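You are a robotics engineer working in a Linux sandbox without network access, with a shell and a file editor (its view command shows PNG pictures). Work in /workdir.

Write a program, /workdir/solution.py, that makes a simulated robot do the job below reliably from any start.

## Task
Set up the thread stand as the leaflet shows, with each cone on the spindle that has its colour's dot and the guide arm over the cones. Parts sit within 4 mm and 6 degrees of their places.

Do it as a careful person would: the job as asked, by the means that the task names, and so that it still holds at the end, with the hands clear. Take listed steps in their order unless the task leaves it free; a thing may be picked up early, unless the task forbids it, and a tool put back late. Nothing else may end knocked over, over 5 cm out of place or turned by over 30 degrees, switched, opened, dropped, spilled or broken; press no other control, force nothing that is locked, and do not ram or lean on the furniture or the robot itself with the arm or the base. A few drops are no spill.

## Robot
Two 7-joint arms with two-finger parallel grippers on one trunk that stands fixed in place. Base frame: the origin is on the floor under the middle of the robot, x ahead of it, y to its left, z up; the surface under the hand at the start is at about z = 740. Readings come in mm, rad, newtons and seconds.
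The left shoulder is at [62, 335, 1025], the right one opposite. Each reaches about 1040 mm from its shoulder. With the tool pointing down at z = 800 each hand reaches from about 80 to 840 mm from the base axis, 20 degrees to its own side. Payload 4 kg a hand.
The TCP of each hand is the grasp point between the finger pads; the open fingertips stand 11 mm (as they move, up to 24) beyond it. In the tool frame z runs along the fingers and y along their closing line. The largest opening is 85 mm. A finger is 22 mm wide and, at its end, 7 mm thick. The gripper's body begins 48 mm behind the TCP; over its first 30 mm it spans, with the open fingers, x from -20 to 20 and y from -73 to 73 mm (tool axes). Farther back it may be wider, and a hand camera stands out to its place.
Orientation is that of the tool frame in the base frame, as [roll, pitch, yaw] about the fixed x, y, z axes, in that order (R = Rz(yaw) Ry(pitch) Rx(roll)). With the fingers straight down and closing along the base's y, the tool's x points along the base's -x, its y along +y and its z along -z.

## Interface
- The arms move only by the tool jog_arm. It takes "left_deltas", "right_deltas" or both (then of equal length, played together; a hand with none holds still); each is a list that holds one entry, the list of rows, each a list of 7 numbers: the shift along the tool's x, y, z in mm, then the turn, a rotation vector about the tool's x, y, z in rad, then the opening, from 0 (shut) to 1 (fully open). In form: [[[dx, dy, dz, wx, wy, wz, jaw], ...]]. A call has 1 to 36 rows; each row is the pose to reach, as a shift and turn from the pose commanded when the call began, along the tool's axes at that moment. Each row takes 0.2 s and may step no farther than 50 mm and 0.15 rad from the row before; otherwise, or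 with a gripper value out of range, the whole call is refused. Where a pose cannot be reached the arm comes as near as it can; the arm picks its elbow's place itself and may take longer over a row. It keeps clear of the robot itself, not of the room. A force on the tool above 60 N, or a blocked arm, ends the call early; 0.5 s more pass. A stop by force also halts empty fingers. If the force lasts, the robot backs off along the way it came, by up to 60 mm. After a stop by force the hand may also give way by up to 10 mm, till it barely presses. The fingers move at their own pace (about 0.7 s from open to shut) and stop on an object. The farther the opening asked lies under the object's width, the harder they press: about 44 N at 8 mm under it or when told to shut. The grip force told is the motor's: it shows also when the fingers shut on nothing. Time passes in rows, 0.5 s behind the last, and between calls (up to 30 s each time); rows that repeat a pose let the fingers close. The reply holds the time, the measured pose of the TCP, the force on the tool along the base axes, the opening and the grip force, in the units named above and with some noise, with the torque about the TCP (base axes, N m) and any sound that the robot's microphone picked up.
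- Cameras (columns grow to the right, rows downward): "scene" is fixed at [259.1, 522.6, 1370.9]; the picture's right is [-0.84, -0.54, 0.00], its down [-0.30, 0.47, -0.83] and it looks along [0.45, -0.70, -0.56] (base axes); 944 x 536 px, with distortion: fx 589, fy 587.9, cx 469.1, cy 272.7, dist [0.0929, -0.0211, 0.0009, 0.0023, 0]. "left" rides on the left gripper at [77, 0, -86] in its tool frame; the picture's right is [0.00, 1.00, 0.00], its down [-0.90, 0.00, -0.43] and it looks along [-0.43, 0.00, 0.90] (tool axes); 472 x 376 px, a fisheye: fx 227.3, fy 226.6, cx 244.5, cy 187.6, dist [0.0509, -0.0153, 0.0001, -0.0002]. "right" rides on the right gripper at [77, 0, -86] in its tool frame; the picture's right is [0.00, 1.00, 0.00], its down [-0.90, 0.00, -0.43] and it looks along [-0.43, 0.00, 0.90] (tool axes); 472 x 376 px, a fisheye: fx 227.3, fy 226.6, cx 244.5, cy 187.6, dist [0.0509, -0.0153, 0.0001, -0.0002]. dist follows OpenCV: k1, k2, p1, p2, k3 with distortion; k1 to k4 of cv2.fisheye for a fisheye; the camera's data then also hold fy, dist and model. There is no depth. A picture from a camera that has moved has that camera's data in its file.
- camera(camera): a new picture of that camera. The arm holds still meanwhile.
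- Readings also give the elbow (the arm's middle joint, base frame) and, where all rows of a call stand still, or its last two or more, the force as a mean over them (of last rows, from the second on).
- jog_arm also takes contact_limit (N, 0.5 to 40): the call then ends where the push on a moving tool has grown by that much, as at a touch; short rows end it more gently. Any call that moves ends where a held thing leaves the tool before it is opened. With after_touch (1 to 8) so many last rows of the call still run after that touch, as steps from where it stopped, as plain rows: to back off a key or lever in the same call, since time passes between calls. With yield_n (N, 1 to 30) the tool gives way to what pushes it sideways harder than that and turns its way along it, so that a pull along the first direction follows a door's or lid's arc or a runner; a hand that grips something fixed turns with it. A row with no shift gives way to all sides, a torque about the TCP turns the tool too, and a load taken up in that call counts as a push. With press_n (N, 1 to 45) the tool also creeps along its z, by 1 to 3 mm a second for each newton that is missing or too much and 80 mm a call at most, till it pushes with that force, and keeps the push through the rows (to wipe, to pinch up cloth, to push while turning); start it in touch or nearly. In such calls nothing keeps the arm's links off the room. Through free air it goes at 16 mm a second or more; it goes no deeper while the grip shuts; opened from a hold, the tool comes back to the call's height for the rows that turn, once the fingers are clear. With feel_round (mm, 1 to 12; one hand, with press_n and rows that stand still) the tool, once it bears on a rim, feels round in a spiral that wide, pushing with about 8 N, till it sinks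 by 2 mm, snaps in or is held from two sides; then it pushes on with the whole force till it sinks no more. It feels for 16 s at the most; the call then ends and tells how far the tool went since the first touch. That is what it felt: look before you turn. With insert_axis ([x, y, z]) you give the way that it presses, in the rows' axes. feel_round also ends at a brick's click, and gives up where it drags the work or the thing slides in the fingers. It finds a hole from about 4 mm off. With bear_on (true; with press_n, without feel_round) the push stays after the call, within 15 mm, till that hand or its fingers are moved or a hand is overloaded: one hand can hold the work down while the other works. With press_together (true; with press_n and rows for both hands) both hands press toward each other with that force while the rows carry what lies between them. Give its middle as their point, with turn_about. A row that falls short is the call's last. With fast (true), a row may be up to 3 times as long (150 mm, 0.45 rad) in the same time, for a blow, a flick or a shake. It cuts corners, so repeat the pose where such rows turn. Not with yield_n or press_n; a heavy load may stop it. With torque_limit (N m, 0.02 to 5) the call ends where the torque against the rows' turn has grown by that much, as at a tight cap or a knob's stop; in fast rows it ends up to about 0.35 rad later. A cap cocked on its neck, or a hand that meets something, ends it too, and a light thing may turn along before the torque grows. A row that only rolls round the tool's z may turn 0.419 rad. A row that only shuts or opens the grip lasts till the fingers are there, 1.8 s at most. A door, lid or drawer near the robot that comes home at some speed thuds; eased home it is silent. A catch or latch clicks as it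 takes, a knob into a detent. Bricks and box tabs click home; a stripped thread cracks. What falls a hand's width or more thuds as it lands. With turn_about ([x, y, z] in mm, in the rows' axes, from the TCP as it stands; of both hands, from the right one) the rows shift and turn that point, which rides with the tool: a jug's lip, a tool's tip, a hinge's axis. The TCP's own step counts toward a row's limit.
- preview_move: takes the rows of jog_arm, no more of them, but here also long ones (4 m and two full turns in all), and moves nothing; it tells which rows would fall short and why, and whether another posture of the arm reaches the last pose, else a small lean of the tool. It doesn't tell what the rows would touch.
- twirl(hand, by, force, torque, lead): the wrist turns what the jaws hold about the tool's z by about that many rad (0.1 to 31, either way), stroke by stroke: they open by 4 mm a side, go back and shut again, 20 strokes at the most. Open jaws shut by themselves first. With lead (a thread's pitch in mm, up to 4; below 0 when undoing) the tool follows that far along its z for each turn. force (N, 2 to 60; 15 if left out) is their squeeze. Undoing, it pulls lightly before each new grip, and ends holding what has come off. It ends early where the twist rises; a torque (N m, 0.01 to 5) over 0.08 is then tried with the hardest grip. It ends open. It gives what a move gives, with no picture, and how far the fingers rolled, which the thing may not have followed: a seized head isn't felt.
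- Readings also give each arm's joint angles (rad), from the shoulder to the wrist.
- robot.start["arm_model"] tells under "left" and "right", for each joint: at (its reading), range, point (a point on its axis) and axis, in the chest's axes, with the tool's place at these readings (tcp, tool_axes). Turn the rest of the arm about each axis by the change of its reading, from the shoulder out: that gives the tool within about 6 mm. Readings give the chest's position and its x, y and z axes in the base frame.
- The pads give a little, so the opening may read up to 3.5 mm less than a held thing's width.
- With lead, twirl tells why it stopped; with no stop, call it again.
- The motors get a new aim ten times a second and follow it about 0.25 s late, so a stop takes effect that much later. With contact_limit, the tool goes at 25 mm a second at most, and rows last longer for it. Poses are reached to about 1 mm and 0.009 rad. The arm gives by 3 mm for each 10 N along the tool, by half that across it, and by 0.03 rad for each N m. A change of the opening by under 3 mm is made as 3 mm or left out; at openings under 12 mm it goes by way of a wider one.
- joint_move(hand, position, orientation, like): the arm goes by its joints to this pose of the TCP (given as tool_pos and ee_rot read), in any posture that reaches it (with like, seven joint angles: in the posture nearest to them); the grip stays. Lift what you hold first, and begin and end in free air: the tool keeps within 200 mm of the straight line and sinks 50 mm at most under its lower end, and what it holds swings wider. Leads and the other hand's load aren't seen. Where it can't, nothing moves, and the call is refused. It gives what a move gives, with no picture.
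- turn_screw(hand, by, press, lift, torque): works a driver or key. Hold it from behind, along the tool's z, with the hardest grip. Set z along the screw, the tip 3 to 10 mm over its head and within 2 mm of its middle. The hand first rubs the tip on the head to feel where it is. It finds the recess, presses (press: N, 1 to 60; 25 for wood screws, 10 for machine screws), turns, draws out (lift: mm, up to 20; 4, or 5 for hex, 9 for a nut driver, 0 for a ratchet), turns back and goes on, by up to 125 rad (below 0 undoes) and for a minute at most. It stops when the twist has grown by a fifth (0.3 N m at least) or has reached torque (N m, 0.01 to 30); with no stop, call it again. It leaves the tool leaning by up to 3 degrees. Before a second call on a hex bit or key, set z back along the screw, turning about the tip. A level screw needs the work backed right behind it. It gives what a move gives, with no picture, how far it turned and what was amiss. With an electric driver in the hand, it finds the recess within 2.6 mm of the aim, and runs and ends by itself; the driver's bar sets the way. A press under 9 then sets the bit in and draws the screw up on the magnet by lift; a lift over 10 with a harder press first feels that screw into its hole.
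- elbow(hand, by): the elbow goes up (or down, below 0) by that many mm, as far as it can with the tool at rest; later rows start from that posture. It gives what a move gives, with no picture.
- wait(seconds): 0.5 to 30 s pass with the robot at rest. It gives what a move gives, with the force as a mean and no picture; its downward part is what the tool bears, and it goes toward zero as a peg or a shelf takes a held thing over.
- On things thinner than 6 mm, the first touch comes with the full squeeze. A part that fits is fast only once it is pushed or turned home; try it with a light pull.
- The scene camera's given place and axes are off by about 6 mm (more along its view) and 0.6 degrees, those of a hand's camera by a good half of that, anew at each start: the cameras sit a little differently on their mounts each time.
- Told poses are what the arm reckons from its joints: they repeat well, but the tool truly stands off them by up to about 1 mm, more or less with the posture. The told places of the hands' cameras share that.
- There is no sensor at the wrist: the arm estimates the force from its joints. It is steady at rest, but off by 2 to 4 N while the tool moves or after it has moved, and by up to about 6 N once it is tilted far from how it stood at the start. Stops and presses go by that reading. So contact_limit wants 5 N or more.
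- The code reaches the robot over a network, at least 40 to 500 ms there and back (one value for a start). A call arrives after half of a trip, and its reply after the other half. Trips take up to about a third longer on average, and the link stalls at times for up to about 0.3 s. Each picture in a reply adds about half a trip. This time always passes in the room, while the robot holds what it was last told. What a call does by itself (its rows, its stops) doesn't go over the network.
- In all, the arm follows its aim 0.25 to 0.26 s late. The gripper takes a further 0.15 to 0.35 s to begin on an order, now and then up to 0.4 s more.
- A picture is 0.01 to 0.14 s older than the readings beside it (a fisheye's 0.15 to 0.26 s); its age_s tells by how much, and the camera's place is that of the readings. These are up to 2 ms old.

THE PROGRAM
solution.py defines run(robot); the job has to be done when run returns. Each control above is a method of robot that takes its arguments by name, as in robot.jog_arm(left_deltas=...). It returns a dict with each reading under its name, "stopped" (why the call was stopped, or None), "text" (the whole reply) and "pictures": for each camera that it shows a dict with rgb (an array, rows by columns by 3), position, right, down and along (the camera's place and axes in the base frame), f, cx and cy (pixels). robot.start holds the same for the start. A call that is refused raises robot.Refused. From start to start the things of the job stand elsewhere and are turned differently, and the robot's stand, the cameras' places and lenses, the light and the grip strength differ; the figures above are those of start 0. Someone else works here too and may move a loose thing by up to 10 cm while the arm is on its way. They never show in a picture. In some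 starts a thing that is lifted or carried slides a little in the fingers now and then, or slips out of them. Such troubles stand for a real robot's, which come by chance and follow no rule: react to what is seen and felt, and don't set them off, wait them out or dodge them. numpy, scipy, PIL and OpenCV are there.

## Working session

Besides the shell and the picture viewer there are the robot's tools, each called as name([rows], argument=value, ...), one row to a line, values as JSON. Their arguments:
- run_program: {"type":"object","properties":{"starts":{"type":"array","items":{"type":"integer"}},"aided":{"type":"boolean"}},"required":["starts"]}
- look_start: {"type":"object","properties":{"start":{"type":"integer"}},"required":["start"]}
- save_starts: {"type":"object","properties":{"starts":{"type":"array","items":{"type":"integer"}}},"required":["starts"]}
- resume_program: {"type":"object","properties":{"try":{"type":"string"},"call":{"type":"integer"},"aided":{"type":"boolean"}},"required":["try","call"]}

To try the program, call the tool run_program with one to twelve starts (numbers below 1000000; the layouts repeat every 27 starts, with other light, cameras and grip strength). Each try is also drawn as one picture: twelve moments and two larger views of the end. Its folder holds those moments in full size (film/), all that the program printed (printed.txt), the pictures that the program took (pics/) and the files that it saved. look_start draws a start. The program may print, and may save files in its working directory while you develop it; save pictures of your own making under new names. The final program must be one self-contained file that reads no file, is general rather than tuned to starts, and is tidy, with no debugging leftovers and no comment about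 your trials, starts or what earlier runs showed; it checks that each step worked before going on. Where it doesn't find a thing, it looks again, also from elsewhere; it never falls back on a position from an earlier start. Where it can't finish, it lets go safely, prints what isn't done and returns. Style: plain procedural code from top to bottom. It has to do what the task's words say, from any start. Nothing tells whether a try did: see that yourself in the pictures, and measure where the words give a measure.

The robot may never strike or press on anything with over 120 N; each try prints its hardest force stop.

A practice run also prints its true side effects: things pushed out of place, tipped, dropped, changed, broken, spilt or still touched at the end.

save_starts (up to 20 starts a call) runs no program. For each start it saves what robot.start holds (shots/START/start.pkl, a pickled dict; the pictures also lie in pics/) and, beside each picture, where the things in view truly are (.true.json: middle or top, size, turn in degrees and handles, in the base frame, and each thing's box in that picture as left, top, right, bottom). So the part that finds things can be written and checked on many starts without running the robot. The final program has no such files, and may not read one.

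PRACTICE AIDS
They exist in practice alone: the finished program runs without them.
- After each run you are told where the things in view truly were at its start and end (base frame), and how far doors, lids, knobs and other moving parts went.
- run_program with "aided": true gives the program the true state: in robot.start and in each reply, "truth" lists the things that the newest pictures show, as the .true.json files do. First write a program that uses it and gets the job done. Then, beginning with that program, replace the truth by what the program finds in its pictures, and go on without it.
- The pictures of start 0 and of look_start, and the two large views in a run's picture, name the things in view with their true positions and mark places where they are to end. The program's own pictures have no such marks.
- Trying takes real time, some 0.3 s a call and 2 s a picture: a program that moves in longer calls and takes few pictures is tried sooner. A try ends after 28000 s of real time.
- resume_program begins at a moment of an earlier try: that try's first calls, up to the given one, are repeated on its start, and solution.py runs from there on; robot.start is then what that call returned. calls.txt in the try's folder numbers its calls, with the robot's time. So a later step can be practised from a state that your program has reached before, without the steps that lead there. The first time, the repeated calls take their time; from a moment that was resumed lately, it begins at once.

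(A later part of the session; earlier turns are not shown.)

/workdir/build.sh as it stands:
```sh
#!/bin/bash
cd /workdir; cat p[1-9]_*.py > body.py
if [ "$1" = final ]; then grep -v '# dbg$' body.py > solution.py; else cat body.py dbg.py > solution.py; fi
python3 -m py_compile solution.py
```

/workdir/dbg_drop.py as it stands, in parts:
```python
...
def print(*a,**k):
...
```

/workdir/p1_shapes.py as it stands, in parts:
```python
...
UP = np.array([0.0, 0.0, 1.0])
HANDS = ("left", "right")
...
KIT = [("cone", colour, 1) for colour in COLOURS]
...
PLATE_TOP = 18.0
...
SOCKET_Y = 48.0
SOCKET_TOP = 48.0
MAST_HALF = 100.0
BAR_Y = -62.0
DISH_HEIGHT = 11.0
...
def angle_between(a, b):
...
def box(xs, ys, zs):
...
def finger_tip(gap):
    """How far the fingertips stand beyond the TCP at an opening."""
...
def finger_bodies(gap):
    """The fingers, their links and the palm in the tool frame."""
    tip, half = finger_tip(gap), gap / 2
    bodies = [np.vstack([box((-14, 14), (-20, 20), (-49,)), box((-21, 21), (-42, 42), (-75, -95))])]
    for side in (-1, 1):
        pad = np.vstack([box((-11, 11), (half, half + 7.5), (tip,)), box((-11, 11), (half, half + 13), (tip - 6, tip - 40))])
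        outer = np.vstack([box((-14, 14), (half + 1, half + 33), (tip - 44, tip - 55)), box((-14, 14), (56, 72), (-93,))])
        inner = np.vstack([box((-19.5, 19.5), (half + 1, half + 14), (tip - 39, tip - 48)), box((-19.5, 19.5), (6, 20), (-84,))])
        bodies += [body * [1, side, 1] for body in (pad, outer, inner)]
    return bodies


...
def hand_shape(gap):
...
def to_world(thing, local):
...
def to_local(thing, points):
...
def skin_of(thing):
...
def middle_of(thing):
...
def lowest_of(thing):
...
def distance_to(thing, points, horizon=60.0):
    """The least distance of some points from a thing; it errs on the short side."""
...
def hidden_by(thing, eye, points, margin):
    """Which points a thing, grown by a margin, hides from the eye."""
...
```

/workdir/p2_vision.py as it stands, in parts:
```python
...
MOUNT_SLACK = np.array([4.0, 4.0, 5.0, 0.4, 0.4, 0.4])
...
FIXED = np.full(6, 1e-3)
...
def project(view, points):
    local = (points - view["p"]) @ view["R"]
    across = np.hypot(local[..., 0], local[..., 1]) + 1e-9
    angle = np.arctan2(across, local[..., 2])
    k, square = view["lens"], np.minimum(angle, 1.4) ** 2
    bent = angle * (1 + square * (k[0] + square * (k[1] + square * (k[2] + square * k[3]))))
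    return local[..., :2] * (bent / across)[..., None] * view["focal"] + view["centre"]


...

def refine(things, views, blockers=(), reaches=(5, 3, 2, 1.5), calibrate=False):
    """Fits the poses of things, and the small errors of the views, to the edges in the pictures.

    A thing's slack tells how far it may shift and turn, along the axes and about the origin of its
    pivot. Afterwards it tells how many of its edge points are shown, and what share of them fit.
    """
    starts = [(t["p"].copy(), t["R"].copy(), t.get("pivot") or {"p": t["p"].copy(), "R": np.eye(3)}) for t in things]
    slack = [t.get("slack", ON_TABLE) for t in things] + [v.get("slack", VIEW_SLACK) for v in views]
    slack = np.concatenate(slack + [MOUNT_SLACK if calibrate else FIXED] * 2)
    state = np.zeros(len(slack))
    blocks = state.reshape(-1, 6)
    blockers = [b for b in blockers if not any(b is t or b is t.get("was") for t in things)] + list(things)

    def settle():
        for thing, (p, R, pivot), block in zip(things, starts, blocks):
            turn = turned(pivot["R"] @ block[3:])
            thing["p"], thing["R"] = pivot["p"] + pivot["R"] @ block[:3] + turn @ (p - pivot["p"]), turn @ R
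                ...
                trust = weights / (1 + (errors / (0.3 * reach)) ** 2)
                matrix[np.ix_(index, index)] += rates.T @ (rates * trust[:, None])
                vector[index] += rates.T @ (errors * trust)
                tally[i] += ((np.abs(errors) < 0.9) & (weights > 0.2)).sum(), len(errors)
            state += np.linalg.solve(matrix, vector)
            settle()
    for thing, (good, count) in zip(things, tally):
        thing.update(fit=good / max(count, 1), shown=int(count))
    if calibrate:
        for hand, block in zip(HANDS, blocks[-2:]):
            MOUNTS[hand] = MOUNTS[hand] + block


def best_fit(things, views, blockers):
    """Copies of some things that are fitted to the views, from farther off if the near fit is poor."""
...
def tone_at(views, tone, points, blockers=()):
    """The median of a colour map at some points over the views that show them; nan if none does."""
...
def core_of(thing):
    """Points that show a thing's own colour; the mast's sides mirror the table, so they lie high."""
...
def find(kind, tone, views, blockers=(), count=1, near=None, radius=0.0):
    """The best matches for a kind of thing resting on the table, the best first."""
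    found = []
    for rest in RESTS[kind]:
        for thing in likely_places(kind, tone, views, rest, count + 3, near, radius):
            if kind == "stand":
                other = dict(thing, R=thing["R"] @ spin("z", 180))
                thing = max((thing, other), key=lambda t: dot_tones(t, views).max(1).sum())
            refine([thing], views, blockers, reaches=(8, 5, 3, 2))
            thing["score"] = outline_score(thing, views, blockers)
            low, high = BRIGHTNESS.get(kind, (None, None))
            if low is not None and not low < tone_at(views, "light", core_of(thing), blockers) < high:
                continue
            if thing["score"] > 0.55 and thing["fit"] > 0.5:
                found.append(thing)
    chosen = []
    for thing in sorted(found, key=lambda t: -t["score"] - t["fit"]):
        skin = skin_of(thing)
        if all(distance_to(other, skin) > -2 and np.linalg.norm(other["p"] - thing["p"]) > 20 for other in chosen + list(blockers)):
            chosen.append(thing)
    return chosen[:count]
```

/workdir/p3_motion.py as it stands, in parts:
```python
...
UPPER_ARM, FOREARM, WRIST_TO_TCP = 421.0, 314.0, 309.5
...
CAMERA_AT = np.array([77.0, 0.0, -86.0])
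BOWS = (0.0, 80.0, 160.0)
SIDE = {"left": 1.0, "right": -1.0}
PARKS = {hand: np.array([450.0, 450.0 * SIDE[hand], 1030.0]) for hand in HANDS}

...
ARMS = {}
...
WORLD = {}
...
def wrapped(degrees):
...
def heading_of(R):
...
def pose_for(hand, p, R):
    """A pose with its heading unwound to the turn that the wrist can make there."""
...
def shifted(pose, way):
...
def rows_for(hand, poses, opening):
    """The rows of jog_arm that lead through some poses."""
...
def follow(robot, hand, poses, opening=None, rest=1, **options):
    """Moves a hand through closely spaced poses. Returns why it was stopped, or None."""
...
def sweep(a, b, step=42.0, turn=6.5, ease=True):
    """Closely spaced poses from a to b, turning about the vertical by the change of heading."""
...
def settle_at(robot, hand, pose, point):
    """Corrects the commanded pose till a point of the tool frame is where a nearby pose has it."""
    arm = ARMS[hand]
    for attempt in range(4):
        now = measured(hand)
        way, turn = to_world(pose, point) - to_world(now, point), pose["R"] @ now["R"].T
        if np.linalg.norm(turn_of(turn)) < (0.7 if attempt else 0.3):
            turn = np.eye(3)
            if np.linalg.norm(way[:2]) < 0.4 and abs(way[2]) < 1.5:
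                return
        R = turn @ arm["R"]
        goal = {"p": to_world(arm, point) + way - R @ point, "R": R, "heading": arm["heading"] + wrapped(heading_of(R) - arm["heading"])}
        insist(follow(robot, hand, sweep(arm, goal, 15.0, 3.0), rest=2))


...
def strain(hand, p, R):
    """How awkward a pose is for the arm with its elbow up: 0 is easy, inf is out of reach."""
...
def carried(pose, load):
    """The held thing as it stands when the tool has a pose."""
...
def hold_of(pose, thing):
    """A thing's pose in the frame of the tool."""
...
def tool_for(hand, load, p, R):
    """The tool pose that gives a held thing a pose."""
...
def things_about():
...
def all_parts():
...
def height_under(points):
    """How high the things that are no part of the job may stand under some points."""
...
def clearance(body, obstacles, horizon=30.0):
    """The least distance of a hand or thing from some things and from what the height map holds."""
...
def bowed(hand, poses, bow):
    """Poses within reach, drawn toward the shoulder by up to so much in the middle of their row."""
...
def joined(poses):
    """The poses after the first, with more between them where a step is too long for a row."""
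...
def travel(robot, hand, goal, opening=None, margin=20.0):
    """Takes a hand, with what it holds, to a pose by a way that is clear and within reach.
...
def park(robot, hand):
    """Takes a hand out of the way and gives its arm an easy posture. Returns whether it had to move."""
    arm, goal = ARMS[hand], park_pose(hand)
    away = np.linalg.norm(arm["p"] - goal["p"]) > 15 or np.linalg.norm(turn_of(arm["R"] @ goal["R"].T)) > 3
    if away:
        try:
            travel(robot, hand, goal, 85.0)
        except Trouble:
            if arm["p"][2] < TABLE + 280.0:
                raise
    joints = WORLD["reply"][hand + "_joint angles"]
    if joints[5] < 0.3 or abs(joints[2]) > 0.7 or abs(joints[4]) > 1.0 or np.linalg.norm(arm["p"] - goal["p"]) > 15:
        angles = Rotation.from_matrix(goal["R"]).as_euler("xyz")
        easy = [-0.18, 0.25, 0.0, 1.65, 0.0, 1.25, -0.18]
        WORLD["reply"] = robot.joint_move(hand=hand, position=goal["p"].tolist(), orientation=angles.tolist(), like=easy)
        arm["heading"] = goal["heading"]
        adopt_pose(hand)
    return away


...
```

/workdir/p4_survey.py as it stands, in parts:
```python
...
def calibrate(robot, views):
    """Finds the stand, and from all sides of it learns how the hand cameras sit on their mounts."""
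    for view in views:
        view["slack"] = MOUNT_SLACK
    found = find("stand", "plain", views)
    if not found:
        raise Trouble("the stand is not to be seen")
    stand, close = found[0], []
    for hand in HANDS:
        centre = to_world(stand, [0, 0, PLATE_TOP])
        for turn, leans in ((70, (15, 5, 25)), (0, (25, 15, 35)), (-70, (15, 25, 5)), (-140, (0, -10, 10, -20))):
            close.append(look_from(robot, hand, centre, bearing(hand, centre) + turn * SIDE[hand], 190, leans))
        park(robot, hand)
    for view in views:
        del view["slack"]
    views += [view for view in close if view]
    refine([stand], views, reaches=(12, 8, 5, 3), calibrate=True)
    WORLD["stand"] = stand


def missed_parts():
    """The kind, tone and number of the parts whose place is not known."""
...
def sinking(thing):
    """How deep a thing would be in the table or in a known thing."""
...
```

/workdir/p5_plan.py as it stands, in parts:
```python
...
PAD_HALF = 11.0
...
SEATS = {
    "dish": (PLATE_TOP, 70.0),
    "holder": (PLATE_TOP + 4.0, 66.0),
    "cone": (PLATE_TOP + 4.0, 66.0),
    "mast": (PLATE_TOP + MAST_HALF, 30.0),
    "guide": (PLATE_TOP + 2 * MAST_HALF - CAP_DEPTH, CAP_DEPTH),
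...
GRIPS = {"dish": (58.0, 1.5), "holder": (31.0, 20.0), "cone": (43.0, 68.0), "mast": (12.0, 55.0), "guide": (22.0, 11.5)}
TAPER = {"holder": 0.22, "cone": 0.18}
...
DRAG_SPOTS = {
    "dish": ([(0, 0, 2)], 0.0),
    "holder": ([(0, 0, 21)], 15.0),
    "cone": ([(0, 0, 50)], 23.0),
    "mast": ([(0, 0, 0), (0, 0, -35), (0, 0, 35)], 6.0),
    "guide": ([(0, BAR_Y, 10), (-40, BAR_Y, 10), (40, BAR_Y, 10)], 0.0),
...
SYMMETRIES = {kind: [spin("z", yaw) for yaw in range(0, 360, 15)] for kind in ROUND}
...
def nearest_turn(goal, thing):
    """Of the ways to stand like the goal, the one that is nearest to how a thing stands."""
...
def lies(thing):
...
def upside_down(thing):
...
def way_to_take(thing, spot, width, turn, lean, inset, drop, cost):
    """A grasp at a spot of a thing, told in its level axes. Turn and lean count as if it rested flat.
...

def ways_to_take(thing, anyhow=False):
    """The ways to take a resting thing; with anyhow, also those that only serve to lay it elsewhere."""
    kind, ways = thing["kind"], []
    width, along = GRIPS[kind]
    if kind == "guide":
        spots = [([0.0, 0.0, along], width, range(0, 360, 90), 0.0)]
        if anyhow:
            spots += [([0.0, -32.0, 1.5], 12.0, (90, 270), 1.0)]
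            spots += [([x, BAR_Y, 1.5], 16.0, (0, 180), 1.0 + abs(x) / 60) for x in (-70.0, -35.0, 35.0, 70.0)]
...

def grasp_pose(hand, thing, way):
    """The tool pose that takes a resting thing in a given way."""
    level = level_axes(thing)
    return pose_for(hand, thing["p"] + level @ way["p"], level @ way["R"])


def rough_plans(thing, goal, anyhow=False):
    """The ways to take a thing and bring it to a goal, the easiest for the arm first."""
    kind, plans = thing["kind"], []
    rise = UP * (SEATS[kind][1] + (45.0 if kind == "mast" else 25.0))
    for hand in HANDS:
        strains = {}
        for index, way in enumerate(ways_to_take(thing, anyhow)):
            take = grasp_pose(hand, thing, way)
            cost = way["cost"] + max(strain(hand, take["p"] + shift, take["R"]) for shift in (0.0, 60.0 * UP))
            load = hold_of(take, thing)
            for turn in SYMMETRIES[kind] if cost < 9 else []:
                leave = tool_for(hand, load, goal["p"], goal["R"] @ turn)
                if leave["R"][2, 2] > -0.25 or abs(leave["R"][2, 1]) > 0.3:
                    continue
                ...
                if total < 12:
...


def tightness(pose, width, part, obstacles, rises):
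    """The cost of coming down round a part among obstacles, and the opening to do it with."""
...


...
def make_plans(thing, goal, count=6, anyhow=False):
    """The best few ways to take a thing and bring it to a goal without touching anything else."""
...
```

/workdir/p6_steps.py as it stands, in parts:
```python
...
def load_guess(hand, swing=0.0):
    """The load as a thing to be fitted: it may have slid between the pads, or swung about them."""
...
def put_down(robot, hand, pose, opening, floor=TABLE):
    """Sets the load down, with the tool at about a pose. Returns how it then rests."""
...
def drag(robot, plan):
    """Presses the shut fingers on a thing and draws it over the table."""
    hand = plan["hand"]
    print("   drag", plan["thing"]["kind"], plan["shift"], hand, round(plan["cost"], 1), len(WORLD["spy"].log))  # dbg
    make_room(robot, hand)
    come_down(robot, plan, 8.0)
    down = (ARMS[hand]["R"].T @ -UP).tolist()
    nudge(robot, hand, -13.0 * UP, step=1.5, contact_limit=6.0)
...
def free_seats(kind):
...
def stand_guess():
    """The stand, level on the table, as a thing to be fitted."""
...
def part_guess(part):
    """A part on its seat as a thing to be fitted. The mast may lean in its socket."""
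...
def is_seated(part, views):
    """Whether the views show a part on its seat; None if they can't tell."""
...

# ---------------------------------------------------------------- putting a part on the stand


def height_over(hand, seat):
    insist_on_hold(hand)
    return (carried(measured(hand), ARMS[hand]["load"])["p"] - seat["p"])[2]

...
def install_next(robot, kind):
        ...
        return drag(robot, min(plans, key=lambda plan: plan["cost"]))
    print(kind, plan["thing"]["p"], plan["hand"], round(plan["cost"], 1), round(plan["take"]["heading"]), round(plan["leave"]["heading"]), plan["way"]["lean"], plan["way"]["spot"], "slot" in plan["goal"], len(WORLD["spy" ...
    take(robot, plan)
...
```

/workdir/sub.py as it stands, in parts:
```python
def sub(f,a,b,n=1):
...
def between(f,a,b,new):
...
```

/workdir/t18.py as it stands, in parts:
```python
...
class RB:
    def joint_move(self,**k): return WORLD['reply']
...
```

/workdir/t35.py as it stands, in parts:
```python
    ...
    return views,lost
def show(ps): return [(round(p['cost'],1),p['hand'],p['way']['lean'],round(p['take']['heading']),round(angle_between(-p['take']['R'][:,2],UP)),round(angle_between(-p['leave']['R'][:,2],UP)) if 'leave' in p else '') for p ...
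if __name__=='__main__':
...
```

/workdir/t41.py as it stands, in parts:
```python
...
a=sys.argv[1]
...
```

```bash
cd /workdir && cat sub.py; ls runs/016_start67/pics | head -30 | tr '\n' ' '; cat rp.py | head -60
```

```text
def sub(f,a,b,n=1):
    s=open(f).read(); assert s.count(a)>=1,(f,a); open(f,'w').write(s.replace(a,b) if n==0 else s.replace(a,b,n))
def between(f,a,b,new):
    s=open(f).read(); i=s.index(a); j=s.index(b,i) if b else len(s); open(f,'w').write(s[:i]+new+s[j:])
190_right.json 190_right.png 193_right.json 193_right.png 196_right.json 196_right.png 202_right.json 202_right.png 210_right.json 210_right.png 212_right.json 212_right.png 217_right.json 217_right.png 224_right.json 224_right.png 229_right.json 229_right.png 232_right.json 232_right.png 235_right.json 235_right.png 241_right.json 241_right.png 243_right.json 243_right.png 247_right.json 247_right.png 250_right.json 250_right.png # offline replay of a logged try
import pickle,json,time,glob,sys,os
os.chdir('/workdir')
for _f in sorted(glob.glob('/workdir/p[1-9]_*.py')): exec(compile(open(_f).read(),_f,'exec'))
np.set_printoptions(precision=2,suppress=True,linewidth=170)
from mont import mont
class _D:
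    def write(self,t): sys.stdout.write(t)
DBG=_D()
class End(BaseException): pass
class Replay:
    class Refused(Exception): pass
    def __init__(self,run,upto=10**9):
        self.start,self.log=pickle.load(open(f'runs/{run}/log.pkl','rb')); self.i=0; self.upto=min(upto,len(self.log))
    def __getattr__(self,name):
        def call(**kw):
            if self.i>=self.upto: raise End('end of log')
            n,k,r=self.log[self.i]
            if n!=name: raise End(f'diverged at {self.i}: {n} logged, {name} asked')
            self.i+=1
            if isinstance(r,str): raise self.Refused(r)
            return r
        return call
def overlay(v,things,blockers=(),s=2,mask=False):
    im=np.clip(v['image'],0,255)[:,:,::-1].astype(np.uint8)
    im=cv2.resize(im,None,fx=s,fy=s,interpolation=cv2.INTER_CUBIC)
    if mask:
        cs,_=cv2.findContours(cv2.resize(v['free'],None,fx=s,fy=s).round().astype(np.uint8),cv2.RETR_LIST,cv2.CHAIN_APPROX_NONE); cv2.drawContours(im,cs,-1,(255,255,0),1)
    for t in things:
        for w,c in (('outline',(255,0,0)),('marks',(0,0,255))):
            for p in edges_in_view(v,t,w,list(things)+list(blockers))[1]:
                x,y=((p+.5)*s-.5).round().astype(int); cv2.circle(im,(int(x),int(y)),0 if s<3 else 1,c,-1)
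    return im
def truth(s):
    th={}
    for c in ['scene','left','right']:
        for t in json.load(open(f'shots/{s}/pics/000_{c}.true.json'))['things']: th[(t['name'],tuple(t['centre']))]=t
    return list(th.values())
def reset():
    for h in HANDS: MOUNTS[h]=np.zeros(6)
_logs={}
def logof(run):
    if run not in _logs: _logs[run]=pickle.load(open(f'runs/{run}/log.pkl','rb'))
    return _logs[run]
def restore(run):
    i,W,A,M,views=pickle.load(open(f'v/cache_{run}.pkl','rb')); WORLD.update(W); ARMS.update(A); MOUNTS.update(M)
    for t in things_about(): t['shape']=SHAPES[t['kind']]
    return views
def viewat(run,i):
    st,log=logof(run); h=log[i][1]['camera']
    WORLD['reply']=next((l[2] for l in log[:i][::-1] if isinstance(l[2],dict) and 'left_tool_pos' in l[2]),st)
    v=make_view(log[i][2]['pictures'][h],h,measured(h),[measured(other_hand(h))]); v['slack']=FIXED; return v
def cached(run):
    import io,contextlib
    if not os.path.exists(f'v/cache_{run}.pkl'):
        reset(); rb=Replay(run)
        class S: log=[]
        WORLD['spy']=S; wake_up(rb)
        with contextlib.redirect_stdout(io.StringIO()): views=survey(rb)
        pickle.dump((rb.i,{k:v for k,v in WORLD.items() if k!='spy'},ARMS,MOUNTS,views),open(f'v/cache_{run}.pkl','wb'))
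```

```bash
cd /workdir && awk 'length>120 && !/# dbg$/ {print FILENAME":"FNR": "$0}' p[1-9]_*.py
```

```text
p1_shapes.py:144:     bar, stem, cap = box((-100, 100), (far, near), (0, 10)), box((-6, 6), (BAR_Y, 0), (0, 10)), box((-11, 11), (-11, 11), (0, 26))
p1_shapes.py:177:         pad = np.vstack([box((-11, 11), (half, half + 7.5), (tip,)), box((-11, 11), (half, half + 13), (tip - 6, tip - 40))])
p1_shapes.py:178:         outer = np.vstack([box((-14, 14), (half + 1, half + 33), (tip - 44, tip - 55)), box((-14, 14), (56, 72), (-93,))])
p1_shapes.py:179:         inner = np.vstack([box((-19.5, 19.5), (half + 1, half + 14), (tip - 39, tip - 48)), box((-19.5, 19.5), (6, 20), (-84,))])
p2_vision.py:196:                 pull = np.stack([((project(view, points + 0.1 * e) - pixels) * normals).sum(1) * 10 for e in np.eye(3)], 1)
p2_vision.py:323:     seen = [[tone_at(views, "red", spot, blockers) - 0.03, tone_at(views, "blue", spot, blockers) + 0.08] for spot in spots]
p2_vision.py:375:         if all(distance_to(other, skin) > -2 and np.linalg.norm(other["p"] - thing["p"]) > 20 for other in chosen + list(blockers)):
p3_motion.py:67:     WORLD.update(reply=robot.start, loose=[], placed=[], unsure=[], failed=[], stand=None, heights=None, lost_at=None, in_doubt=False)
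p3_motion.py:123:     span = max(np.linalg.norm(b["p"] - a["p"]) / step, (abs(yaw) + 0.6 * np.linalg.norm(rest)) / turn, np.linalg.norm(rest) / turn)
p3_motion.py:155:         goal = {"p": to_world(arm, point) + way - R @ point, "R": R, "heading": arm["heading"] + wrapped(heading_of(R) - arm["heading"])}
p3_motion.py:172:     slope = np.arctan2(way[2], level) - np.arccos(np.clip((length ** 2 + FOREARM ** 2 - UPPER_ARM ** 2) / (2 * length * FOREARM), -1, 1))
p3_motion.py:325:         path = joined([start] + bowed(hand, up, 0.0) + bowed(hand, sweep(first, last), bow) + bowed(hand, down, 0.0) + [goal])
p3_motion.py:334:         reply = robot.preview_move(**{hand + "_deltas": [rows_for(hand, [poses[k] for k in keep], ARMS[hand]["opening"])]})
p3_motion.py:380:         WORLD["reply"] = robot.joint_move(hand=hand, position=goal["p"].tolist(), orientation=angles.tolist(), like=easy)
p4_survey.py:38:             poses.append((strain(hand, eye - R @ CAMERA_AT, R) + abs(askew) / 100, pose_for(hand, eye - R @ CAMERA_AT, R)))
p4_survey.py:89:     counts = [(kind, tone, n - sum((t["kind"], t["tone"]) == (kind, tone) for t in all_parts())) for kind, tone, n in KIT]
p4_survey.py:181:     return np.hypot(*middle_of(thing)[:2]) < 1050 and (height_under(core_of(thing)) > 0).mean() < 0.7 and sinking(thing) < 8.0
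p5_plan.py:68:     line = thing["R"][:, 0] if thing["kind"] == "guide" else thing["R"][:, 2] if abs(thing["R"][2, 2]) < 0.99 else [1.0, 0.0]
p5_plan.py:81:     return {"p": (corner - R @ [-side * PAD_HALF, 0.0, finger_tip(width)]) @ level, "R": level.T @ R, "width": width, "cost": cost, "lean": lean, "spot": spot}
p5_plan.py:93:         for (spot, width, turns, cost), lean in itertools.product(spots, (-40, -30, -20, -10, 0, 10, 20, 27, 34, 41, 48)):
p5_plan.py:94:             ways += [way_to_take(thing, spot, width, turn, lean, PAD_HALF - 0.2 * abs(lean), 0.0, cost + ((lean - 8) / 35) ** 2) for turn in turns]
p5_plan.py:102:             cost = (lean / 45) ** 2 + abs(place) / 100 if anyhow else ((lean - 42) / 20) ** 2 + abs(place - places[0]) / 25
p5_plan.py:103:             ways.append(way_to_take(thing, spot, width - TAPER.get(kind, 0.0) * (place - along), turn, lean, 0.0, drop, cost))
p5_plan.py:106:                 ways.append(way_to_take(thing, [0.0, 0.0, 21.0], 42.0, turn, lean, PAD_HALF - 0.2 * lean, 8.0, 1.0 + (lean / 45) ** 2))
p5_plan.py:139:                     strains[key] += 1.5 * sum((k, h) == (kind, hand) and np.trace(R.T @ leave["R"]) > 2.85 for k, h, R in WORLD["failed"])
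p5_plan.py:142:                     plans.append({"cost": total, "hand": hand, "way": way, "take": take, "leave": leave, "load": load, "keys": ((hand, index), key)})
p5_plan.py:180:             known[end] = tightness(plan["leave"], width, carried(plan["leave"], plan["load"]), obstacles, (0.0, 30.0, 60.0))
p5_plan.py:222:             plans += [dict(plan, cost=plan["cost"] + onward["cost"] + 4.0) for plan in make_plans(thing, between, 2, True)]
p5_plan.py:242:     shift = max(shifts, key=lambda s: sum(clearance(dict(thing, p=thing["p"] + k * s), obstacles, 90.0) for k in (0.3, 0.6, 1.0)))
p5_plan.py:244:     for hand, (rank, spot), turn, lean in itertools.product(HANDS, enumerate(spots), range(0, 360, 30), (-35, -20, -10, 0, 10, 20, 35)):
p5_plan.py:247:         cost = way["cost"] + angle_between(pose["R"][:, 2], -UP) / 15 + max(strain(hand, pose["p"] + s, pose["R"]) for s in (0.0, shift))
p5_plan.py:249:             bodies = [dict(shifted(pose, s + 3.0 * UP), shape=hand_shape(0.0)) for s in (0.0, shift / 2, shift, 30.0 * UP)]
p5_plan.py:253:                 plans.append({"cost": cost, "hand": hand, "way": way, "take": pose, "thing": thing, "opening": 0.0, "shift": shift})
p6_steps.py:163:     left = put_down(robot, hand, tool_for(hand, load, goal["p"], nearest_turn(goal, carried(plan["leave"], load))), plan["release"])
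p6_steps.py:177:     follow(robot, hand, [shifted(ARMS[hand], 0.0)] * 3 + sweep(ARMS[hand], shifted(ARMS[hand], plan["shift"]), 4.0), press_n=8.0, insert_axis=down)
p6_steps.py:242:         covered, bare = warmth[hidden_by(holder, view["p"], seen, -2.0)], warmth[~hidden_by(holder, view["p"], seen, 2.0)]
p6_steps.py:304:         if any((kind, tone) == (seat["kind"], seat["tone"]) for kind, tone, _ in missed_parts()) and is_seated(seat, views):
p6_steps.py:328:     mouth = to_world(WORLD["stand"], [0.0, SOCKET_Y, SOCKET_TOP if seat["kind"] == "mast" else PLATE_TOP + 2 * MAST_HALF])
p6_steps.py:346:     held, stand, *seen = best_fit([load_guess(hand), stand_guess()] + [part_guess(mast) for mast in masts], views, things_about())
p6_steps.py:381:     depth = height_over(hand, seat) - {"dish": 2.0, "holder": 0.5, "cone": 0.0, "mast": -3.0, "guide": -7.0}[seat["kind"]]
p6_steps.py:401:     travel(robot, hand, tool_for(hand, load, seat["p"] + (entry + 9.0) * UP, nearest_turn(seat, carried(plan["leave"], load))), margin=15.0)
p6_steps.py:461:     jobs = [(thing, seat) for thing in things for seat in [s for s in free_seats(kind) if s["tone"] == thing["tone"]][:1]]
```

```bash
cd /workdir && python3 - <<'E'
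from sub import *
f='p1_shapes.py'
sub(f,'''    bar, stem, cap = box((-100, 100), (far, near), (0, 10)), box((-6, 6), (BAR_Y, 0), (0, 10)), box((-11, 11), (-11, 11), (0, 26))
''','''    bar = box((-100, 100), (far, near), (0, 10))
    stem = box((-6, 6), (BAR_Y, 0), (0, 10))
    cap = box((-11, 11), (-11, 11), (0, 26))
''')
between(f,'        pad = np.vstack([box((-11, 11), (half, half + 7.5)','    return bodies','''        pad = [box((-11, 11), (half, half + 7.5), (tip,)), box((-11, 11), (half, half + 13), (tip - 6, tip - 40))]
        outer = [box((-14, 14), (half + 1, half + 33), (tip - 44, tip - 55)), box((-14, 14), (56, 72), (-93,))]
        inner = [box((-19.5, 19.5), (half + 1, half + 14), (tip - 39, tip - 48)), box((-19.5, 19.5), (6, 20), (-84,))]
        bodies += [np.vstack(ends) * [1, side, 1] for ends in (pad, outer, inner)]
''')
f='p2_vision.py'
sub(f,'''    k, square = view["lens"], np.minimum(angle, 1.4) ** 2
    bent = angle * (1 + square * (k[0] + square * (k[1] + square * (k[2] + square * k[3]))))''','''    k, power = view["lens"], np.minimum(angle, 1.4) ** 2
    bent = angle * (1 + power * (k[0] + power * (k[1] + power * (k[2] + power * k[3]))))''')
sub(f,'reaches=(5, 3, 2, 1.5), calibrate=False):','reaches=(5, 3, 2, 1.5), mounts=False):')
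sub(f,'[MOUNT_SLACK if calibrate else FIXED]','[MOUNT_SLACK if mounts else FIXED]')
sub(f,'    if calibrate:\n','    if mounts:\n')
sub(f,'''    pivot. Afterwards it tells how many of its edge points are shown, and what share of them fit.
''','''    pivot. Afterwards it tells how many of its edge points are shown, and what share of them fit.
    With mounts, the cameras' mounts are fitted too.
''')
sub('p4_survey.py','calibrate=True','mounts=True',0)
sub(f,'''                pull = np.stack([((project(view, points + 0.1 * e) - pixels) * normals).sum(1) * 10 for e in np.eye(3)], 1)
''','''                moves = [project(view, points + 0.1 * axis) - pixels for axis in np.eye(3)]
                pull = np.stack([(move * normals).sum(1) * 10 for move in moves], 1)
''')
sub(f,'''    seen = [[tone_at(views, "red", spot, blockers) - 0.03, tone_at(views, "blue", spot, blockers) + 0.08] for spot in spots]
    return np.nan_to_num(seen) @ hues.T''','''    seen = np.array([[tone_at(views, name, spot, blockers) for name in ("red", "blue")] for spot in spots])
    return np.nan_to_num(seen - [0.03, -0.08]) @ hues.T''')
sub(f,'''        skin = skin_of(thing)
        if all(distance_to(other, skin) > -2 and np.linalg.norm(other["p"] - thing["p"]) > 20 for other in chosen + list(blockers)):''','''        skin, others = skin_of(thing), chosen + list(blockers)
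        if all(distance_to(other, skin) > -2 and np.linalg.norm(other["p"] - thing["p"]) > 20 for other in others):''')
f='p3_motion.py'
sub(f,'''    WORLD.update(reply=robot.start, loose=[], placed=[], unsure=[], failed=[], stand=None, heights=None, lost_at=None, in_doubt=False)
''','''    WORLD.update(reply=robot.start, stand=None, heights=None, lost_at=None, in_doubt=False)
    WORLD.update(loose=[], placed=[], unsure=[], failed=[])
''')
sub(f,'''    span = max(np.linalg.norm(b["p"] - a["p"]) / step, (abs(yaw) + 0.6 * np.linalg.norm(rest)) / turn, np.linalg.norm(rest) / turn)
''','''    tilt = np.linalg.norm(rest)
    span = max(np.linalg.norm(b["p"] - a["p"]) / step, (abs(yaw) + 0.6 * tilt) / turn, tilt / turn)
''')
sub(f,'for attempt in range(4):','for count in range(4):'); sub(f,'(0.7 if attempt else 0.3)','(0.7 if count else 0.3)')
sub(f,'''        goal = {"p": to_world(arm, point) + way - R @ point, "R": R, "heading": arm["heading"] + wrapped(heading_of(R) - arm["heading"])}
''','''        heading = arm["heading"] + wrapped(heading_of(R) - arm["heading"])
        goal = {"p": to_world(arm, point) + way - R @ point, "R": R, "heading": heading}
''')
sub(f,'''    slope = np.arctan2(way[2], level) - np.arccos(np.clip((length ** 2 + FOREARM ** 2 - UPPER_ARM ** 2) / (2 * length * FOREARM), -1, 1))
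''','''    cosine = (length ** 2 + FOREARM ** 2 - UPPER_ARM ** 2) / (2 * length * FOREARM)
    slope = np.arctan2(way[2], level) - np.arccos(np.clip(cosine, -1, 1))
''')
sub(f,'''        path = joined([start] + bowed(hand, up, 0.0) + bowed(hand, sweep(first, last), bow) + bowed(hand, down, 0.0) + [goal])
''','''        across = bowed(hand, sweep(first, last), bow)
        path = joined([start] + bowed(hand, up, 0.0) + across + bowed(hand, down, 0.0) + [goal])
''')
sub(f,'''    try:
        reply = robot.preview_move(**{hand + "_deltas": [rows_for(hand, [poses[k] for k in keep], ARMS[hand]["opening"])]})
''','''    rows = rows_for(hand, [poses[k] for k in keep], ARMS[hand]["opening"])
    try:
        reply = robot.preview_move(**{hand + "_deltas": [rows]})
''')
sub(f,'''        angles = Rotation.from_matrix(goal["R"]).as_euler("xyz")
        easy = [-0.18, 0.25, 0.0, 1.65, 0.0, 1.25, -0.18]
        WORLD["reply"] = robot.joint_move(hand=hand, position=goal["p"].tolist(), orientation=angles.tolist(), like=easy)
''','''        angles = Rotation.from_matrix(goal["R"]).as_euler("xyz").tolist()
        WORLD["reply"] = robot.joint_move(hand=hand, position=goal["p"].tolist(), orientation=angles, like=EASY_POSTURE)
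''')
sub(f,'BOWS = (0.0, 80.0, 160.0)\n','BOWS = (0.0, 80.0, 160.0)\nEASY_POSTURE = [-0.18, 0.25, 0.0, 1.65, 0.0, 1.25, -0.18]\n')
f='p4_survey.py'
sub(f,'''            poses.append((strain(hand, eye - R @ CAMERA_AT, R) + abs(askew) / 100, pose_for(hand, eye - R @ CAMERA_AT, R)))
''','''            p = eye - R @ CAMERA_AT
            poses.append((strain(hand, p, R) + abs(askew) / 100, pose_for(hand, p, R)))
''')
sub(f,'''    counts = [(kind, tone, n - sum((t["kind"], t["tone"]) == (kind, tone) for t in all_parts())) for kind, tone, n in KIT]
''','''    known = [(thing["kind"], thing["tone"]) for thing in all_parts()]
    counts = [(kind, tone, count - known.count((kind, tone))) for kind, tone, count in KIT]
''')
sub(f,'''    return np.hypot(*middle_of(thing)[:2]) < 1050 and (height_under(core_of(thing)) > 0).mean() < 0.7 and sinking(thing) < 8.0
''','''    near = np.hypot(*middle_of(thing)[:2]) < 1050
    return near and (height_under(core_of(thing)) > 0).mean() < 0.7 and sinking(thing) < 8.0
''')
f='p5_plan.py'
sub(f,'''    line = thing["R"][:, 0] if thing["kind"] == "guide" else thing["R"][:, 2] if abs(thing["R"][2, 2]) < 0.99 else [1.0, 0.0]
''','''    line = thing["R"][:, 0 if thing["kind"] == "guide" else 2]
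    if abs(line[2]) >= 0.99:
        return np.eye(3)
''')
sub(f,'''    return {"p": (corner - R @ [-side * PAD_HALF, 0.0, finger_tip(width)]) @ level, "R": level.T @ R, "width": width, "cost": cost, "lean": lean, "spot": spot}
''','''    p = corner - R @ [-side * PAD_HALF, 0.0, finger_tip(width)]
    return {"p": p @ level, "R": level.T @ R, "width": width, "cost": cost}
''')
between(f,'def ways_to_take','def grasp_pose','''def ways_for_guide(guide, anyhow):
    """Grasps of the guide by its cap; with anyhow, also by its stem or bar."""
    width, along = GRIPS["guide"]
    spots, ways = [([0.0, 0.0, along], width, range(0, 360, 90), 0.0)], []
    if anyhow:
        spots += [([0.0, -32.0, 1.5], 12.0, (90, 270), 1.0)]
        spots += [([x, BAR_Y, 1.5], 16.0, (0, 180), 1.0 + abs(x) / 60) for x in (-70.0, -35.0, 35.0, 70.0)]
    for (spot, width, turns, extra), lean in itertools.product(spots, (-40, -30, -20, -10, 0, 10, 20, 27, 34, 41, 48)):
        inset, cost = PAD_HALF - 0.2 * abs(lean), extra + ((lean - 8) / 35) ** 2
        ways += [way_to_take(guide, spot, width, turn, lean, inset, 0.0, cost) for turn in turns]
    return ways


def ways_for_lying(thing, anyhow):
    """Grasps across a mast, holder or cone that lies on its side, and of a holder by its ends."""
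    kind, ways = thing["kind"], []
    width, along = GRIPS[kind]
    places = {"mast": (along, 82.0), "holder": (along + 4.0,), "cone": (along - 8.0,)}[kind]
    if anyhow:
        places += {"mast": (68.0, 40.0, 20.0, 0.0, -30.0), "holder": (14.0, 33.0), "cone": (35.0, 85.0)}[kind]
    for place, turn, lean in itertools.product(places, (0, 180), (0, 15, 25, 35, 45, 55)):
        spot = [0.0, 0.0, -place if kind == "mast" and turn == 0 else place]
        across = width - TAPER.get(kind, 0.0) * (place - along)
        drop = min(to_world(thing, spot)[2] - lowest_of(thing) - 1.5, 4.5 if kind == "mast" else 12.0)
        if anyhow:
            cost = (lean / 45) ** 2 + abs(place) / 100
        else:
            cost = ((lean - 42) / 20) ** 2 + abs(place - places[0]) / 25
        ways.append(way_to_take(thing, spot, across, turn, lean, 0.0, drop, cost))
    if anyhow and kind == "holder":
        for turn, lean in itertools.product((90, 270), (0, 15, 25, 35)):
            inset, cost = PAD_HALF - 0.2 * lean, 1.0 + (lean / 45) ** 2
            ways.append(way_to_take(thing, [0.0, 0.0, 21.0], 42.0, turn, lean, inset, 8.0, cost))
    return ways


def ways_for_standing(thing, anyhow):
    """Grasps from all round of a part whose axis is about upright."""
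    kind, ways = thing["kind"], []
    width, along = GRIPS[kind]
    spot = [0.0, 0.0, DISH_HEIGHT - along if upside_down(thing) else along]
    for turn, lean in itertools.product(range(0, 360, 15), (0, 10, 18, 26, 33, 40) + (-15, -30, -45) * anyhow):
        inset = PAD_HALF - (0.2 if kind == "dish" else 0.1) * abs(lean)
        drop = 0.0 if kind == "dish" else inset * np.tan(np.radians(abs(lean)))
        ways.append(way_to_take(thing, spot, width, turn, lean, inset, drop, (lean / 35) ** 2))
    return ways


def ways_to_take(thing, anyhow=False):
    """The ways to take a resting thing; with anyhow, also those that only serve to lay it elsewhere."""
    if thing["kind"] == "guide":
        ways = ways_for_guide(thing, anyhow)
    elif lies(thing):
        ways = ways_for_lying(thing, anyhow)
    else:
        ways = ways_for_standing(thing, anyhow)
    return [way for way in ways if way["R"][2, 2] < -0.5 and abs(way["R"][2, 1]) < 0.25]


''')
between(f,'def rough_plans','def tightness','''def failures_with(kind, hand, pose):
    """How often a hand has failed to leave a kind of part with the tool turned about so."""
    return sum((k, h) == (kind, hand) and np.trace(R.T @ pose["R"]) > 2.85 for k, h, R in WORLD["failed"])


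def rough_plans(thing, goal, anyhow=False):
    """The ways to take a thing and bring it to a goal, the easiest for the arm first."""
    kind, plans = thing["kind"], []
    rise = UP * (SEATS[kind][1] + (45.0 if kind == "mast" else 25.0))
    for hand in HANDS:
        strains = {}
        for index, way in enumerate(ways_to_take(thing, anyhow)):
            grasp = grasp_pose(hand, thing, way)
            cost = way["cost"] + max(strain(hand, grasp["p"] + shift, grasp["R"]) for shift in (0.0, 60.0 * UP))
            load = hold_of(grasp, thing)
            for turn in SYMMETRIES[kind] if cost < 9 else []:
                leave = tool_for(hand, load, goal["p"], goal["R"] @ turn)
                if leave["R"][2, 2] > -0.25 or abs(leave["R"][2, 1]) > 0.3:
                    continue
                key = (hand, way["width"], *np.round(leave["R"][:, [0, 2]].ravel(), 2), *np.round(leave["p"] / 4))
                if key not in strains:
                    strains[key] = max(strain(hand, leave["p"] + shift, leave["R"]) for shift in (0.0, rise))
                    strains[key] += 1.5 * failures_with(kind, hand, leave)
                total = cost + strains[key] + abs(leave["heading"] - grasp["heading"]) / 300
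                if total < 12:
                    plan = {"hand": hand, "way": way, "take": grasp, "leave": leave, "load": load}
                    plans.append(dict(plan, cost=total, keys=((hand, index), key)))
    return sorted(plans, key=lambda plan: plan["cost"])


''')
sub(f,'''            known[end] = tightness(plan["leave"], width, carried(plan["leave"], plan["load"]), obstacles, (0.0, 30.0, 60.0))
''','''            left = carried(plan["leave"], plan["load"])
            known[end] = tightness(plan["leave"], width, left, obstacles, (0.0, 30.0, 60.0))
''')
sub(f,'''            plans += [dict(plan, cost=plan["cost"] + onward["cost"] + 4.0) for plan in make_plans(thing, between, 2, True)]
''','''            for plan in make_plans(thing, between, 2, True):
                plans.append(dict(plan, cost=plan["cost"] + onward["cost"] + 4.0))
''')
between(f,'    shift = max(shifts, key=lambda s',None,'''    rooms = [sum(clearance(dict(thing, p=thing["p"] + k * s), obstacles, 90.0) for k in (0.3, 0.6, 1.0)) for s in shifts]
    shift, (spots, thickness) = shifts[np.argmax(rooms)], DRAG_SPOTS[kind]
    leans = (-35, -20, -10, 0, 10, 20, 35)
    for hand, (rank, spot), turn, lean in itertools.product(HANDS, enumerate(spots), range(0, 360, 30), leans):
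        way = way_to_take(thing, spot, 0.0, turn, lean, 0.0 if lean else PAD_HALF, -thickness, rank)
        pose = grasp_pose(hand, thing, way)
        cost = way["cost"] + angle_between(pose["R"][:, 2], -UP) / 15
        cost += max(strain(hand, pose["p"] + s, pose["R"]) for s in (0.0, shift))
        if cost < 8:
            poses = [shifted(pose, s + 3.0 * UP) for s in (0.0, shift / 2, shift, 30.0 * UP)]
            room = min(clearance(dict(at, shape=hand_shape(0.0)), obstacles, 14.0) for at in poses)
            if room > 2.5:
                plan = {"hand": hand, "way": way, "take": pose, "thing": thing, "opening": 0.0, "shift": shift}
                plans.append(dict(plan, cost=cost + ((14.0 - room) / 6) ** 2))
    return plans


''')
f='p6_steps.py'
sub(f,'''    left = put_down(robot, hand, tool_for(hand, load, goal["p"], nearest_turn(goal, carried(plan["leave"], load))), plan["release"])
''','''    pose = tool_for(hand, load, goal["p"], nearest_turn(goal, carried(plan["leave"], load)))
    left = put_down(robot, hand, pose, plan["release"])
''')
sub(f,'''    hand = plan["hand"]
    print("   drag"''','''    hand, arm = plan["hand"], ARMS[plan["hand"]]
    print("   drag"''')
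sub(f,'down = (ARMS[hand]["R"].T @ -UP).tolist()','down = (arm["R"].T @ -UP).tolist()')
sub(f,'''    follow(robot, hand, [shifted(ARMS[hand], 0.0)] * 3 + sweep(ARMS[hand], shifted(ARMS[hand], plan["shift"]), 4.0), press_n=8.0, insert_axis=down)
''','''    path = [shifted(arm, 0.0)] * 3 + sweep(arm, shifted(arm, plan["shift"]), 4.0)
    follow(robot, hand, path, press_n=8.0, insert_axis=down)
''')
sub(f,'''        covered, bare = warmth[hidden_by(holder, view["p"], seen, -2.0)], warmth[~hidden_by(holder, view["p"], seen, 2.0)]
''','''        covered = warmth[hidden_by(holder, view["p"], seen, -2.0)]
        bare = warmth[~hidden_by(holder, view["p"], seen, 2.0)]
''')
sub(f,'''        if any((kind, tone) == (seat["kind"], seat["tone"]) for kind, tone, _ in missed_parts()) and is_seated(seat, views):
''','''        missed = [(kind, tone) for kind, tone, _ in missed_parts()]
        if (seat["kind"], seat["tone"]) in missed and is_seated(seat, views):
''')
sub(f,'''    mouth = to_world(WORLD["stand"], [0.0, SOCKET_Y, SOCKET_TOP if seat["kind"] == "mast" else PLATE_TOP + 2 * MAST_HALF])
''','''    height = SOCKET_TOP if seat["kind"] == "mast" else PLATE_TOP + 2 * MAST_HALF
    mouth = to_world(WORLD["stand"], [0.0, SOCKET_Y, height])
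''')
sub(f,'''    held, stand, *seen = best_fit([load_guess(hand), stand_guess()] + [part_guess(mast) for mast in masts], views, things_about())
''','''    guesses = [load_guess(hand), stand_guess()] + [part_guess(mast) for mast in masts]
    held, stand, *seen = best_fit(guesses, views, things_about())
''')
sub(f,'''height_over(hand, seat) - {"dish": 2.0, "holder": 0.5, "cone": 0.0, "mast": -3.0, "guide": -7.0}[seat["kind"]]''','''height_over(hand, seat) - LOWEST_AIMS[seat["kind"]]''')
sub(f,'''# ---------------------------------------------------------------- putting a part on the stand

''','''# ---------------------------------------------------------------- putting a part on the stand

# How far above its seat the lowering of each kind ends if nothing stops it.
LOWEST_AIMS = {"dish": 2.0, "holder": 0.5, "cone": 0.0, "mast": -3.0, "guide": -7.0}

''')
sub(f,'''    travel(robot, hand, tool_for(hand, load, seat["p"] + (entry + 9.0) * UP, nearest_turn(seat, carried(plan["leave"], load))), margin=15.0)
''','''    over = tool_for(hand, load, seat["p"] + (entry + 9.0) * UP, nearest_turn(seat, carried(plan["leave"], load)))
    travel(robot, hand, over, margin=15.0)
''')
sub(f,'''    jobs = [(thing, seat) for thing in things for seat in [s for s in free_seats(kind) if s["tone"] == thing["tone"]][:1]]
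''','''    seats = {seat["tone"]: seat for seat in reversed(free_seats(kind))}
    jobs = [(thing, seats[thing["tone"]]) for thing in things if thing["tone"] in seats]
''')
sub(f,', plan["way"]["lean"], plan["way"]["spot"]',', round(angle_between(plan["take"]["R"][:, 2], -UP)), to_local(plan["thing"], plan["take"]["p"]).round()')
E
./build.sh final && awk 'length>120 {print FILENAME":"FNR": "length}' solution.py; grep -n "calibrate=" *.py | head; for f in p1 p2 p3 p4 p5 p6; do tail -c 60 ${f}_*.py | cat -A | tail -3; done; python3 t41.py 2>&1 | tail -8 | cut -c1-200
```

```text
solution.py:1595: 121
rp.py:75:        refine([stand],views,reaches=(12,8,5,3),calibrate=True); WORLD['stand']=stand
rp.py:76:        find_parts(views); refine(things_about(),views,calibrate=True); map_table(views)
t6.py:6:t=time.time(); refine([st],vs,reaches=(8,6,4,3,2,1.5),calibrate=True); print(time.time()-t,st['p'],turn_of(st['R']),st['fit'],MOUNTS)
    return hidden$
$
$
    return chosen[:count]$
$
$
        park(robot, other_hand(hand))$
$
$
se"][-1:]], missed_parts(), len(WORLD["spy"].log))  # dbg$
$
$
    return plans$
$
$
t done: " + ", ".join(parts_to_go() or ["the last check"]))$
Traceback (most recent call last):
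  File "/workdir/t41.py", line 4, in <module>
    a=sys.argv[1]
      ~~~~~~~~^^^
IndexError: list index out of range
```

```bash
cd /workdir && sed -i 's/calibrate=True/mounts=True/' rp.py && python3 - <<'E'
from sub import *
sub('p5_plan.py','''    rooms = [sum(clearance(dict(thing, p=thing["p"] + k * s), obstacles, 90.0) for k in (0.3, 0.6, 1.0)) for s in shifts]
''','''    stages = [[dict(thing, p=thing["p"] + share * shift) for share in (0.3, 0.6, 1.0)] for shift in shifts]
    rooms = [sum(clearance(moved, obstacles, 90.0) for moved in stage) for stage in stages]
''')
E
cat t41.py | head -20; cat t37.py | head -30; ./build.sh
```

```text
exec(open('t37.py').read().rsplit("for s in [int(a)",1)[0])
def clean(s,kinds):
    load(s); WORLD['loose']=[t for t in WORLD['loose'] if t['kind'] not in kinds]
a=sys.argv[1]
if a=='1':
    for p in ([420,100],[800,250],[400,250]):
        clean(55,('dish',)); t=make_thing('dish',[*p,751],spin('x',180)); WORLD['loose'].append(t); print('down',p,round(clearance(t,things_about()[:-2]+things_about()[-1:]))); cascade(t)
    ps=relay_plans(t,free_seats('dish')[0]); p=min(ps,key=lambda p:p['cost']); g=dict(p['goal']); del g['was']; WORLD['loose'][-1]=g; print('edge',g['p'],g['R'][:,2]); cascade(g)
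else:
    clean(55,('dish',)); t=make_thing('dish',[*to_world(WORLD['stand'],[60,35,0])[:2],769],spin('x',180)); WORLD['loose'].append(t); print('down on plate'); cascade(t)
    clean(53,('holder',)); t=make_thing('holder',[838,-24,756.5],spin('z',86)@spin('y',96.4)); WORLD['loose'].append(t); print('far holder'); cascade(t)
    t=found(52); cascade(t)
exec(open("t36.py").read().rsplit("if __name__",1)[0])
def cascade(t):
    seat=[x for x in free_seats(t['kind']) if x['tone']==t['tone']][0]; t0=time.time()
    print('  direct',show(make_plans(t,seat))); print('  relay',show(relay_plans(t,seat))); print('  right',show(righting_plans(t))); d=drag_plans(t); print('  drag',show(d),d and d[0]['shift'],round(time.time()-t0),flush=True)
for s in [int(a) for a in sys.argv[1:]]:
    if s==62:
        load(s); WORLD['loose']=[t for t in WORLD['loose'] if t['kind']!='cone']
        WORLD['placed']+=[seat_of('cone',k) for k in range(3) if WORLD['dots'][k]!='pink']
        d=np.array([609,-220])-[659,-208]; t=make_thing('cone',[659,-208,767.3],spin('z',np.degrees(np.arctan2(d[1],d[0])))@spin('y',95.2),'pink'); WORLD['loose'].append(t)
    else: t=found(s)
    print(s,middle_of(t),t['R'][:,2]); cascade(t)
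```

```bash
cd /workdir && sed -n 1,30p t36.py | grep -n "def show" ; sed -i "s/p\['way'\]\['lean'\]/round(angle_between(p['take']['R'][:,2],-UP))/; s/p\['way'\]\['spot'\]/to_local(p['thing'],p['take']['p']).round()/" t36.py; timeout 500 python3 t41.py 2 2>&1 | tail -16 | cut -c1-200
```

```text
down on plate
  direct []
Traceback (most recent call last):
  File "/workdir/t41.py", line 10, in <module>
    clean(55,('dish',)); t=make_thing('dish',[*to_world(WORLD['stand'],[60,35,0])[:2],769],spin('x',180)); WORLD['loose'].append(t); print('down on plate'); cascade(t)
                                                                                                                                                             ~~~~~~~^^^
  File "<string>", line 4, in cascade
  File "<string>", line 9, in show
KeyError: 'lean'
```

```bash
cd /workdir && grep -n "def show" -A2 t3[56].py | cut -c1-260
```

```text
t35.py:9:def show(ps): return [(round(p['cost'],1),p['hand'],p['way']['lean'],round(p['take']['heading']),round(angle_between(-p['take']['R'][:,2],UP)),round(angle_between(-p['leave']['R'][:,2],UP)) if 'leave' in p else '') for p in sorted(ps,key=lambda p:p['c
t35.py-10-if __name__=='__main__':
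t35.py-11-  for s in [int(a) for a in sys.argv[1:]]:
```

```bash
cd /workdir && sed -i "s/p\['way'\]\['lean'\],//" t35.py; timeout 560 python3 t41.py 2 2>&1 | tail -16 | cut -c1-200; ./build.sh
```

```text
down on plate
  direct []
  relay [(np.float64(12.4), 'left', 90, 30, 61), (np.float64(12.6), 'left', 90, 30, 61)]
  right [(np.float64(10.0), 'left', 90, 30, 61), (np.float64(11.2), 'left', 105, 30, 61)]
  drag [(np.float64(0.6), 'right', 0, 0, ''), (np.float64(0.8), 'right', -30, 0, '')] [-14.24 -53.13   0.  ] 34
far holder
  direct []
  relay []
  right []
  drag [] [] 10
  direct [(np.float64(4.9), 'left', -99, 29, 35), (np.float64(4.9), 'left', -99, 29, 35)]
  relay [(5.8, 'left', -99, 9, 55), (5.8, 'left', -99, 9, 55)]
  right [(5.3, 'left', -99, 26, 6), (5.3, 'left', 81, 26, 6)]
  drag [(0.8, 'left', 81, 6, ''), (0.9, 'left', -99, 6, '')] [30.99 45.44  0.  ] 13
```

```bash
cd /workdir && cat t42.py | cut -c1-260; timeout 560 python3 t42.py 2>&1 | tail -12 | cut -c1-200
```

```text
exec(open('t37.py').read().rsplit("for s in [int(a)",1)[0])
cached('015_start73'); WORLD['loose']=[t for t in WORLD['loose'] if t['kind'] not in ('dish','holder')]; WORLD['placed']=[seat_of('dish',k) for k in range(3)]+[seat_of('holder',k) for k in (1,0)]
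t=make_thing('holder',[840,-24,756.5],spin('z',86)@spin('y',96.4)); WORLD['loose'].append(t); cascade(t)
  direct []
  relay [(np.float64(13.9), 'left', -4, 36, 26), (np.float64(13.9), 'left', -4, 36, 12)]
  right [(np.float64(7.8), 'left', -4, 36, 8), (np.float64(7.8), 'left', -4, 36, 8)]
  drag [(2.8, 'left', -34, 39, ''), (2.8, 'left', -4, 36, '')] [ 3.84 54.87  0.  ] 11
```

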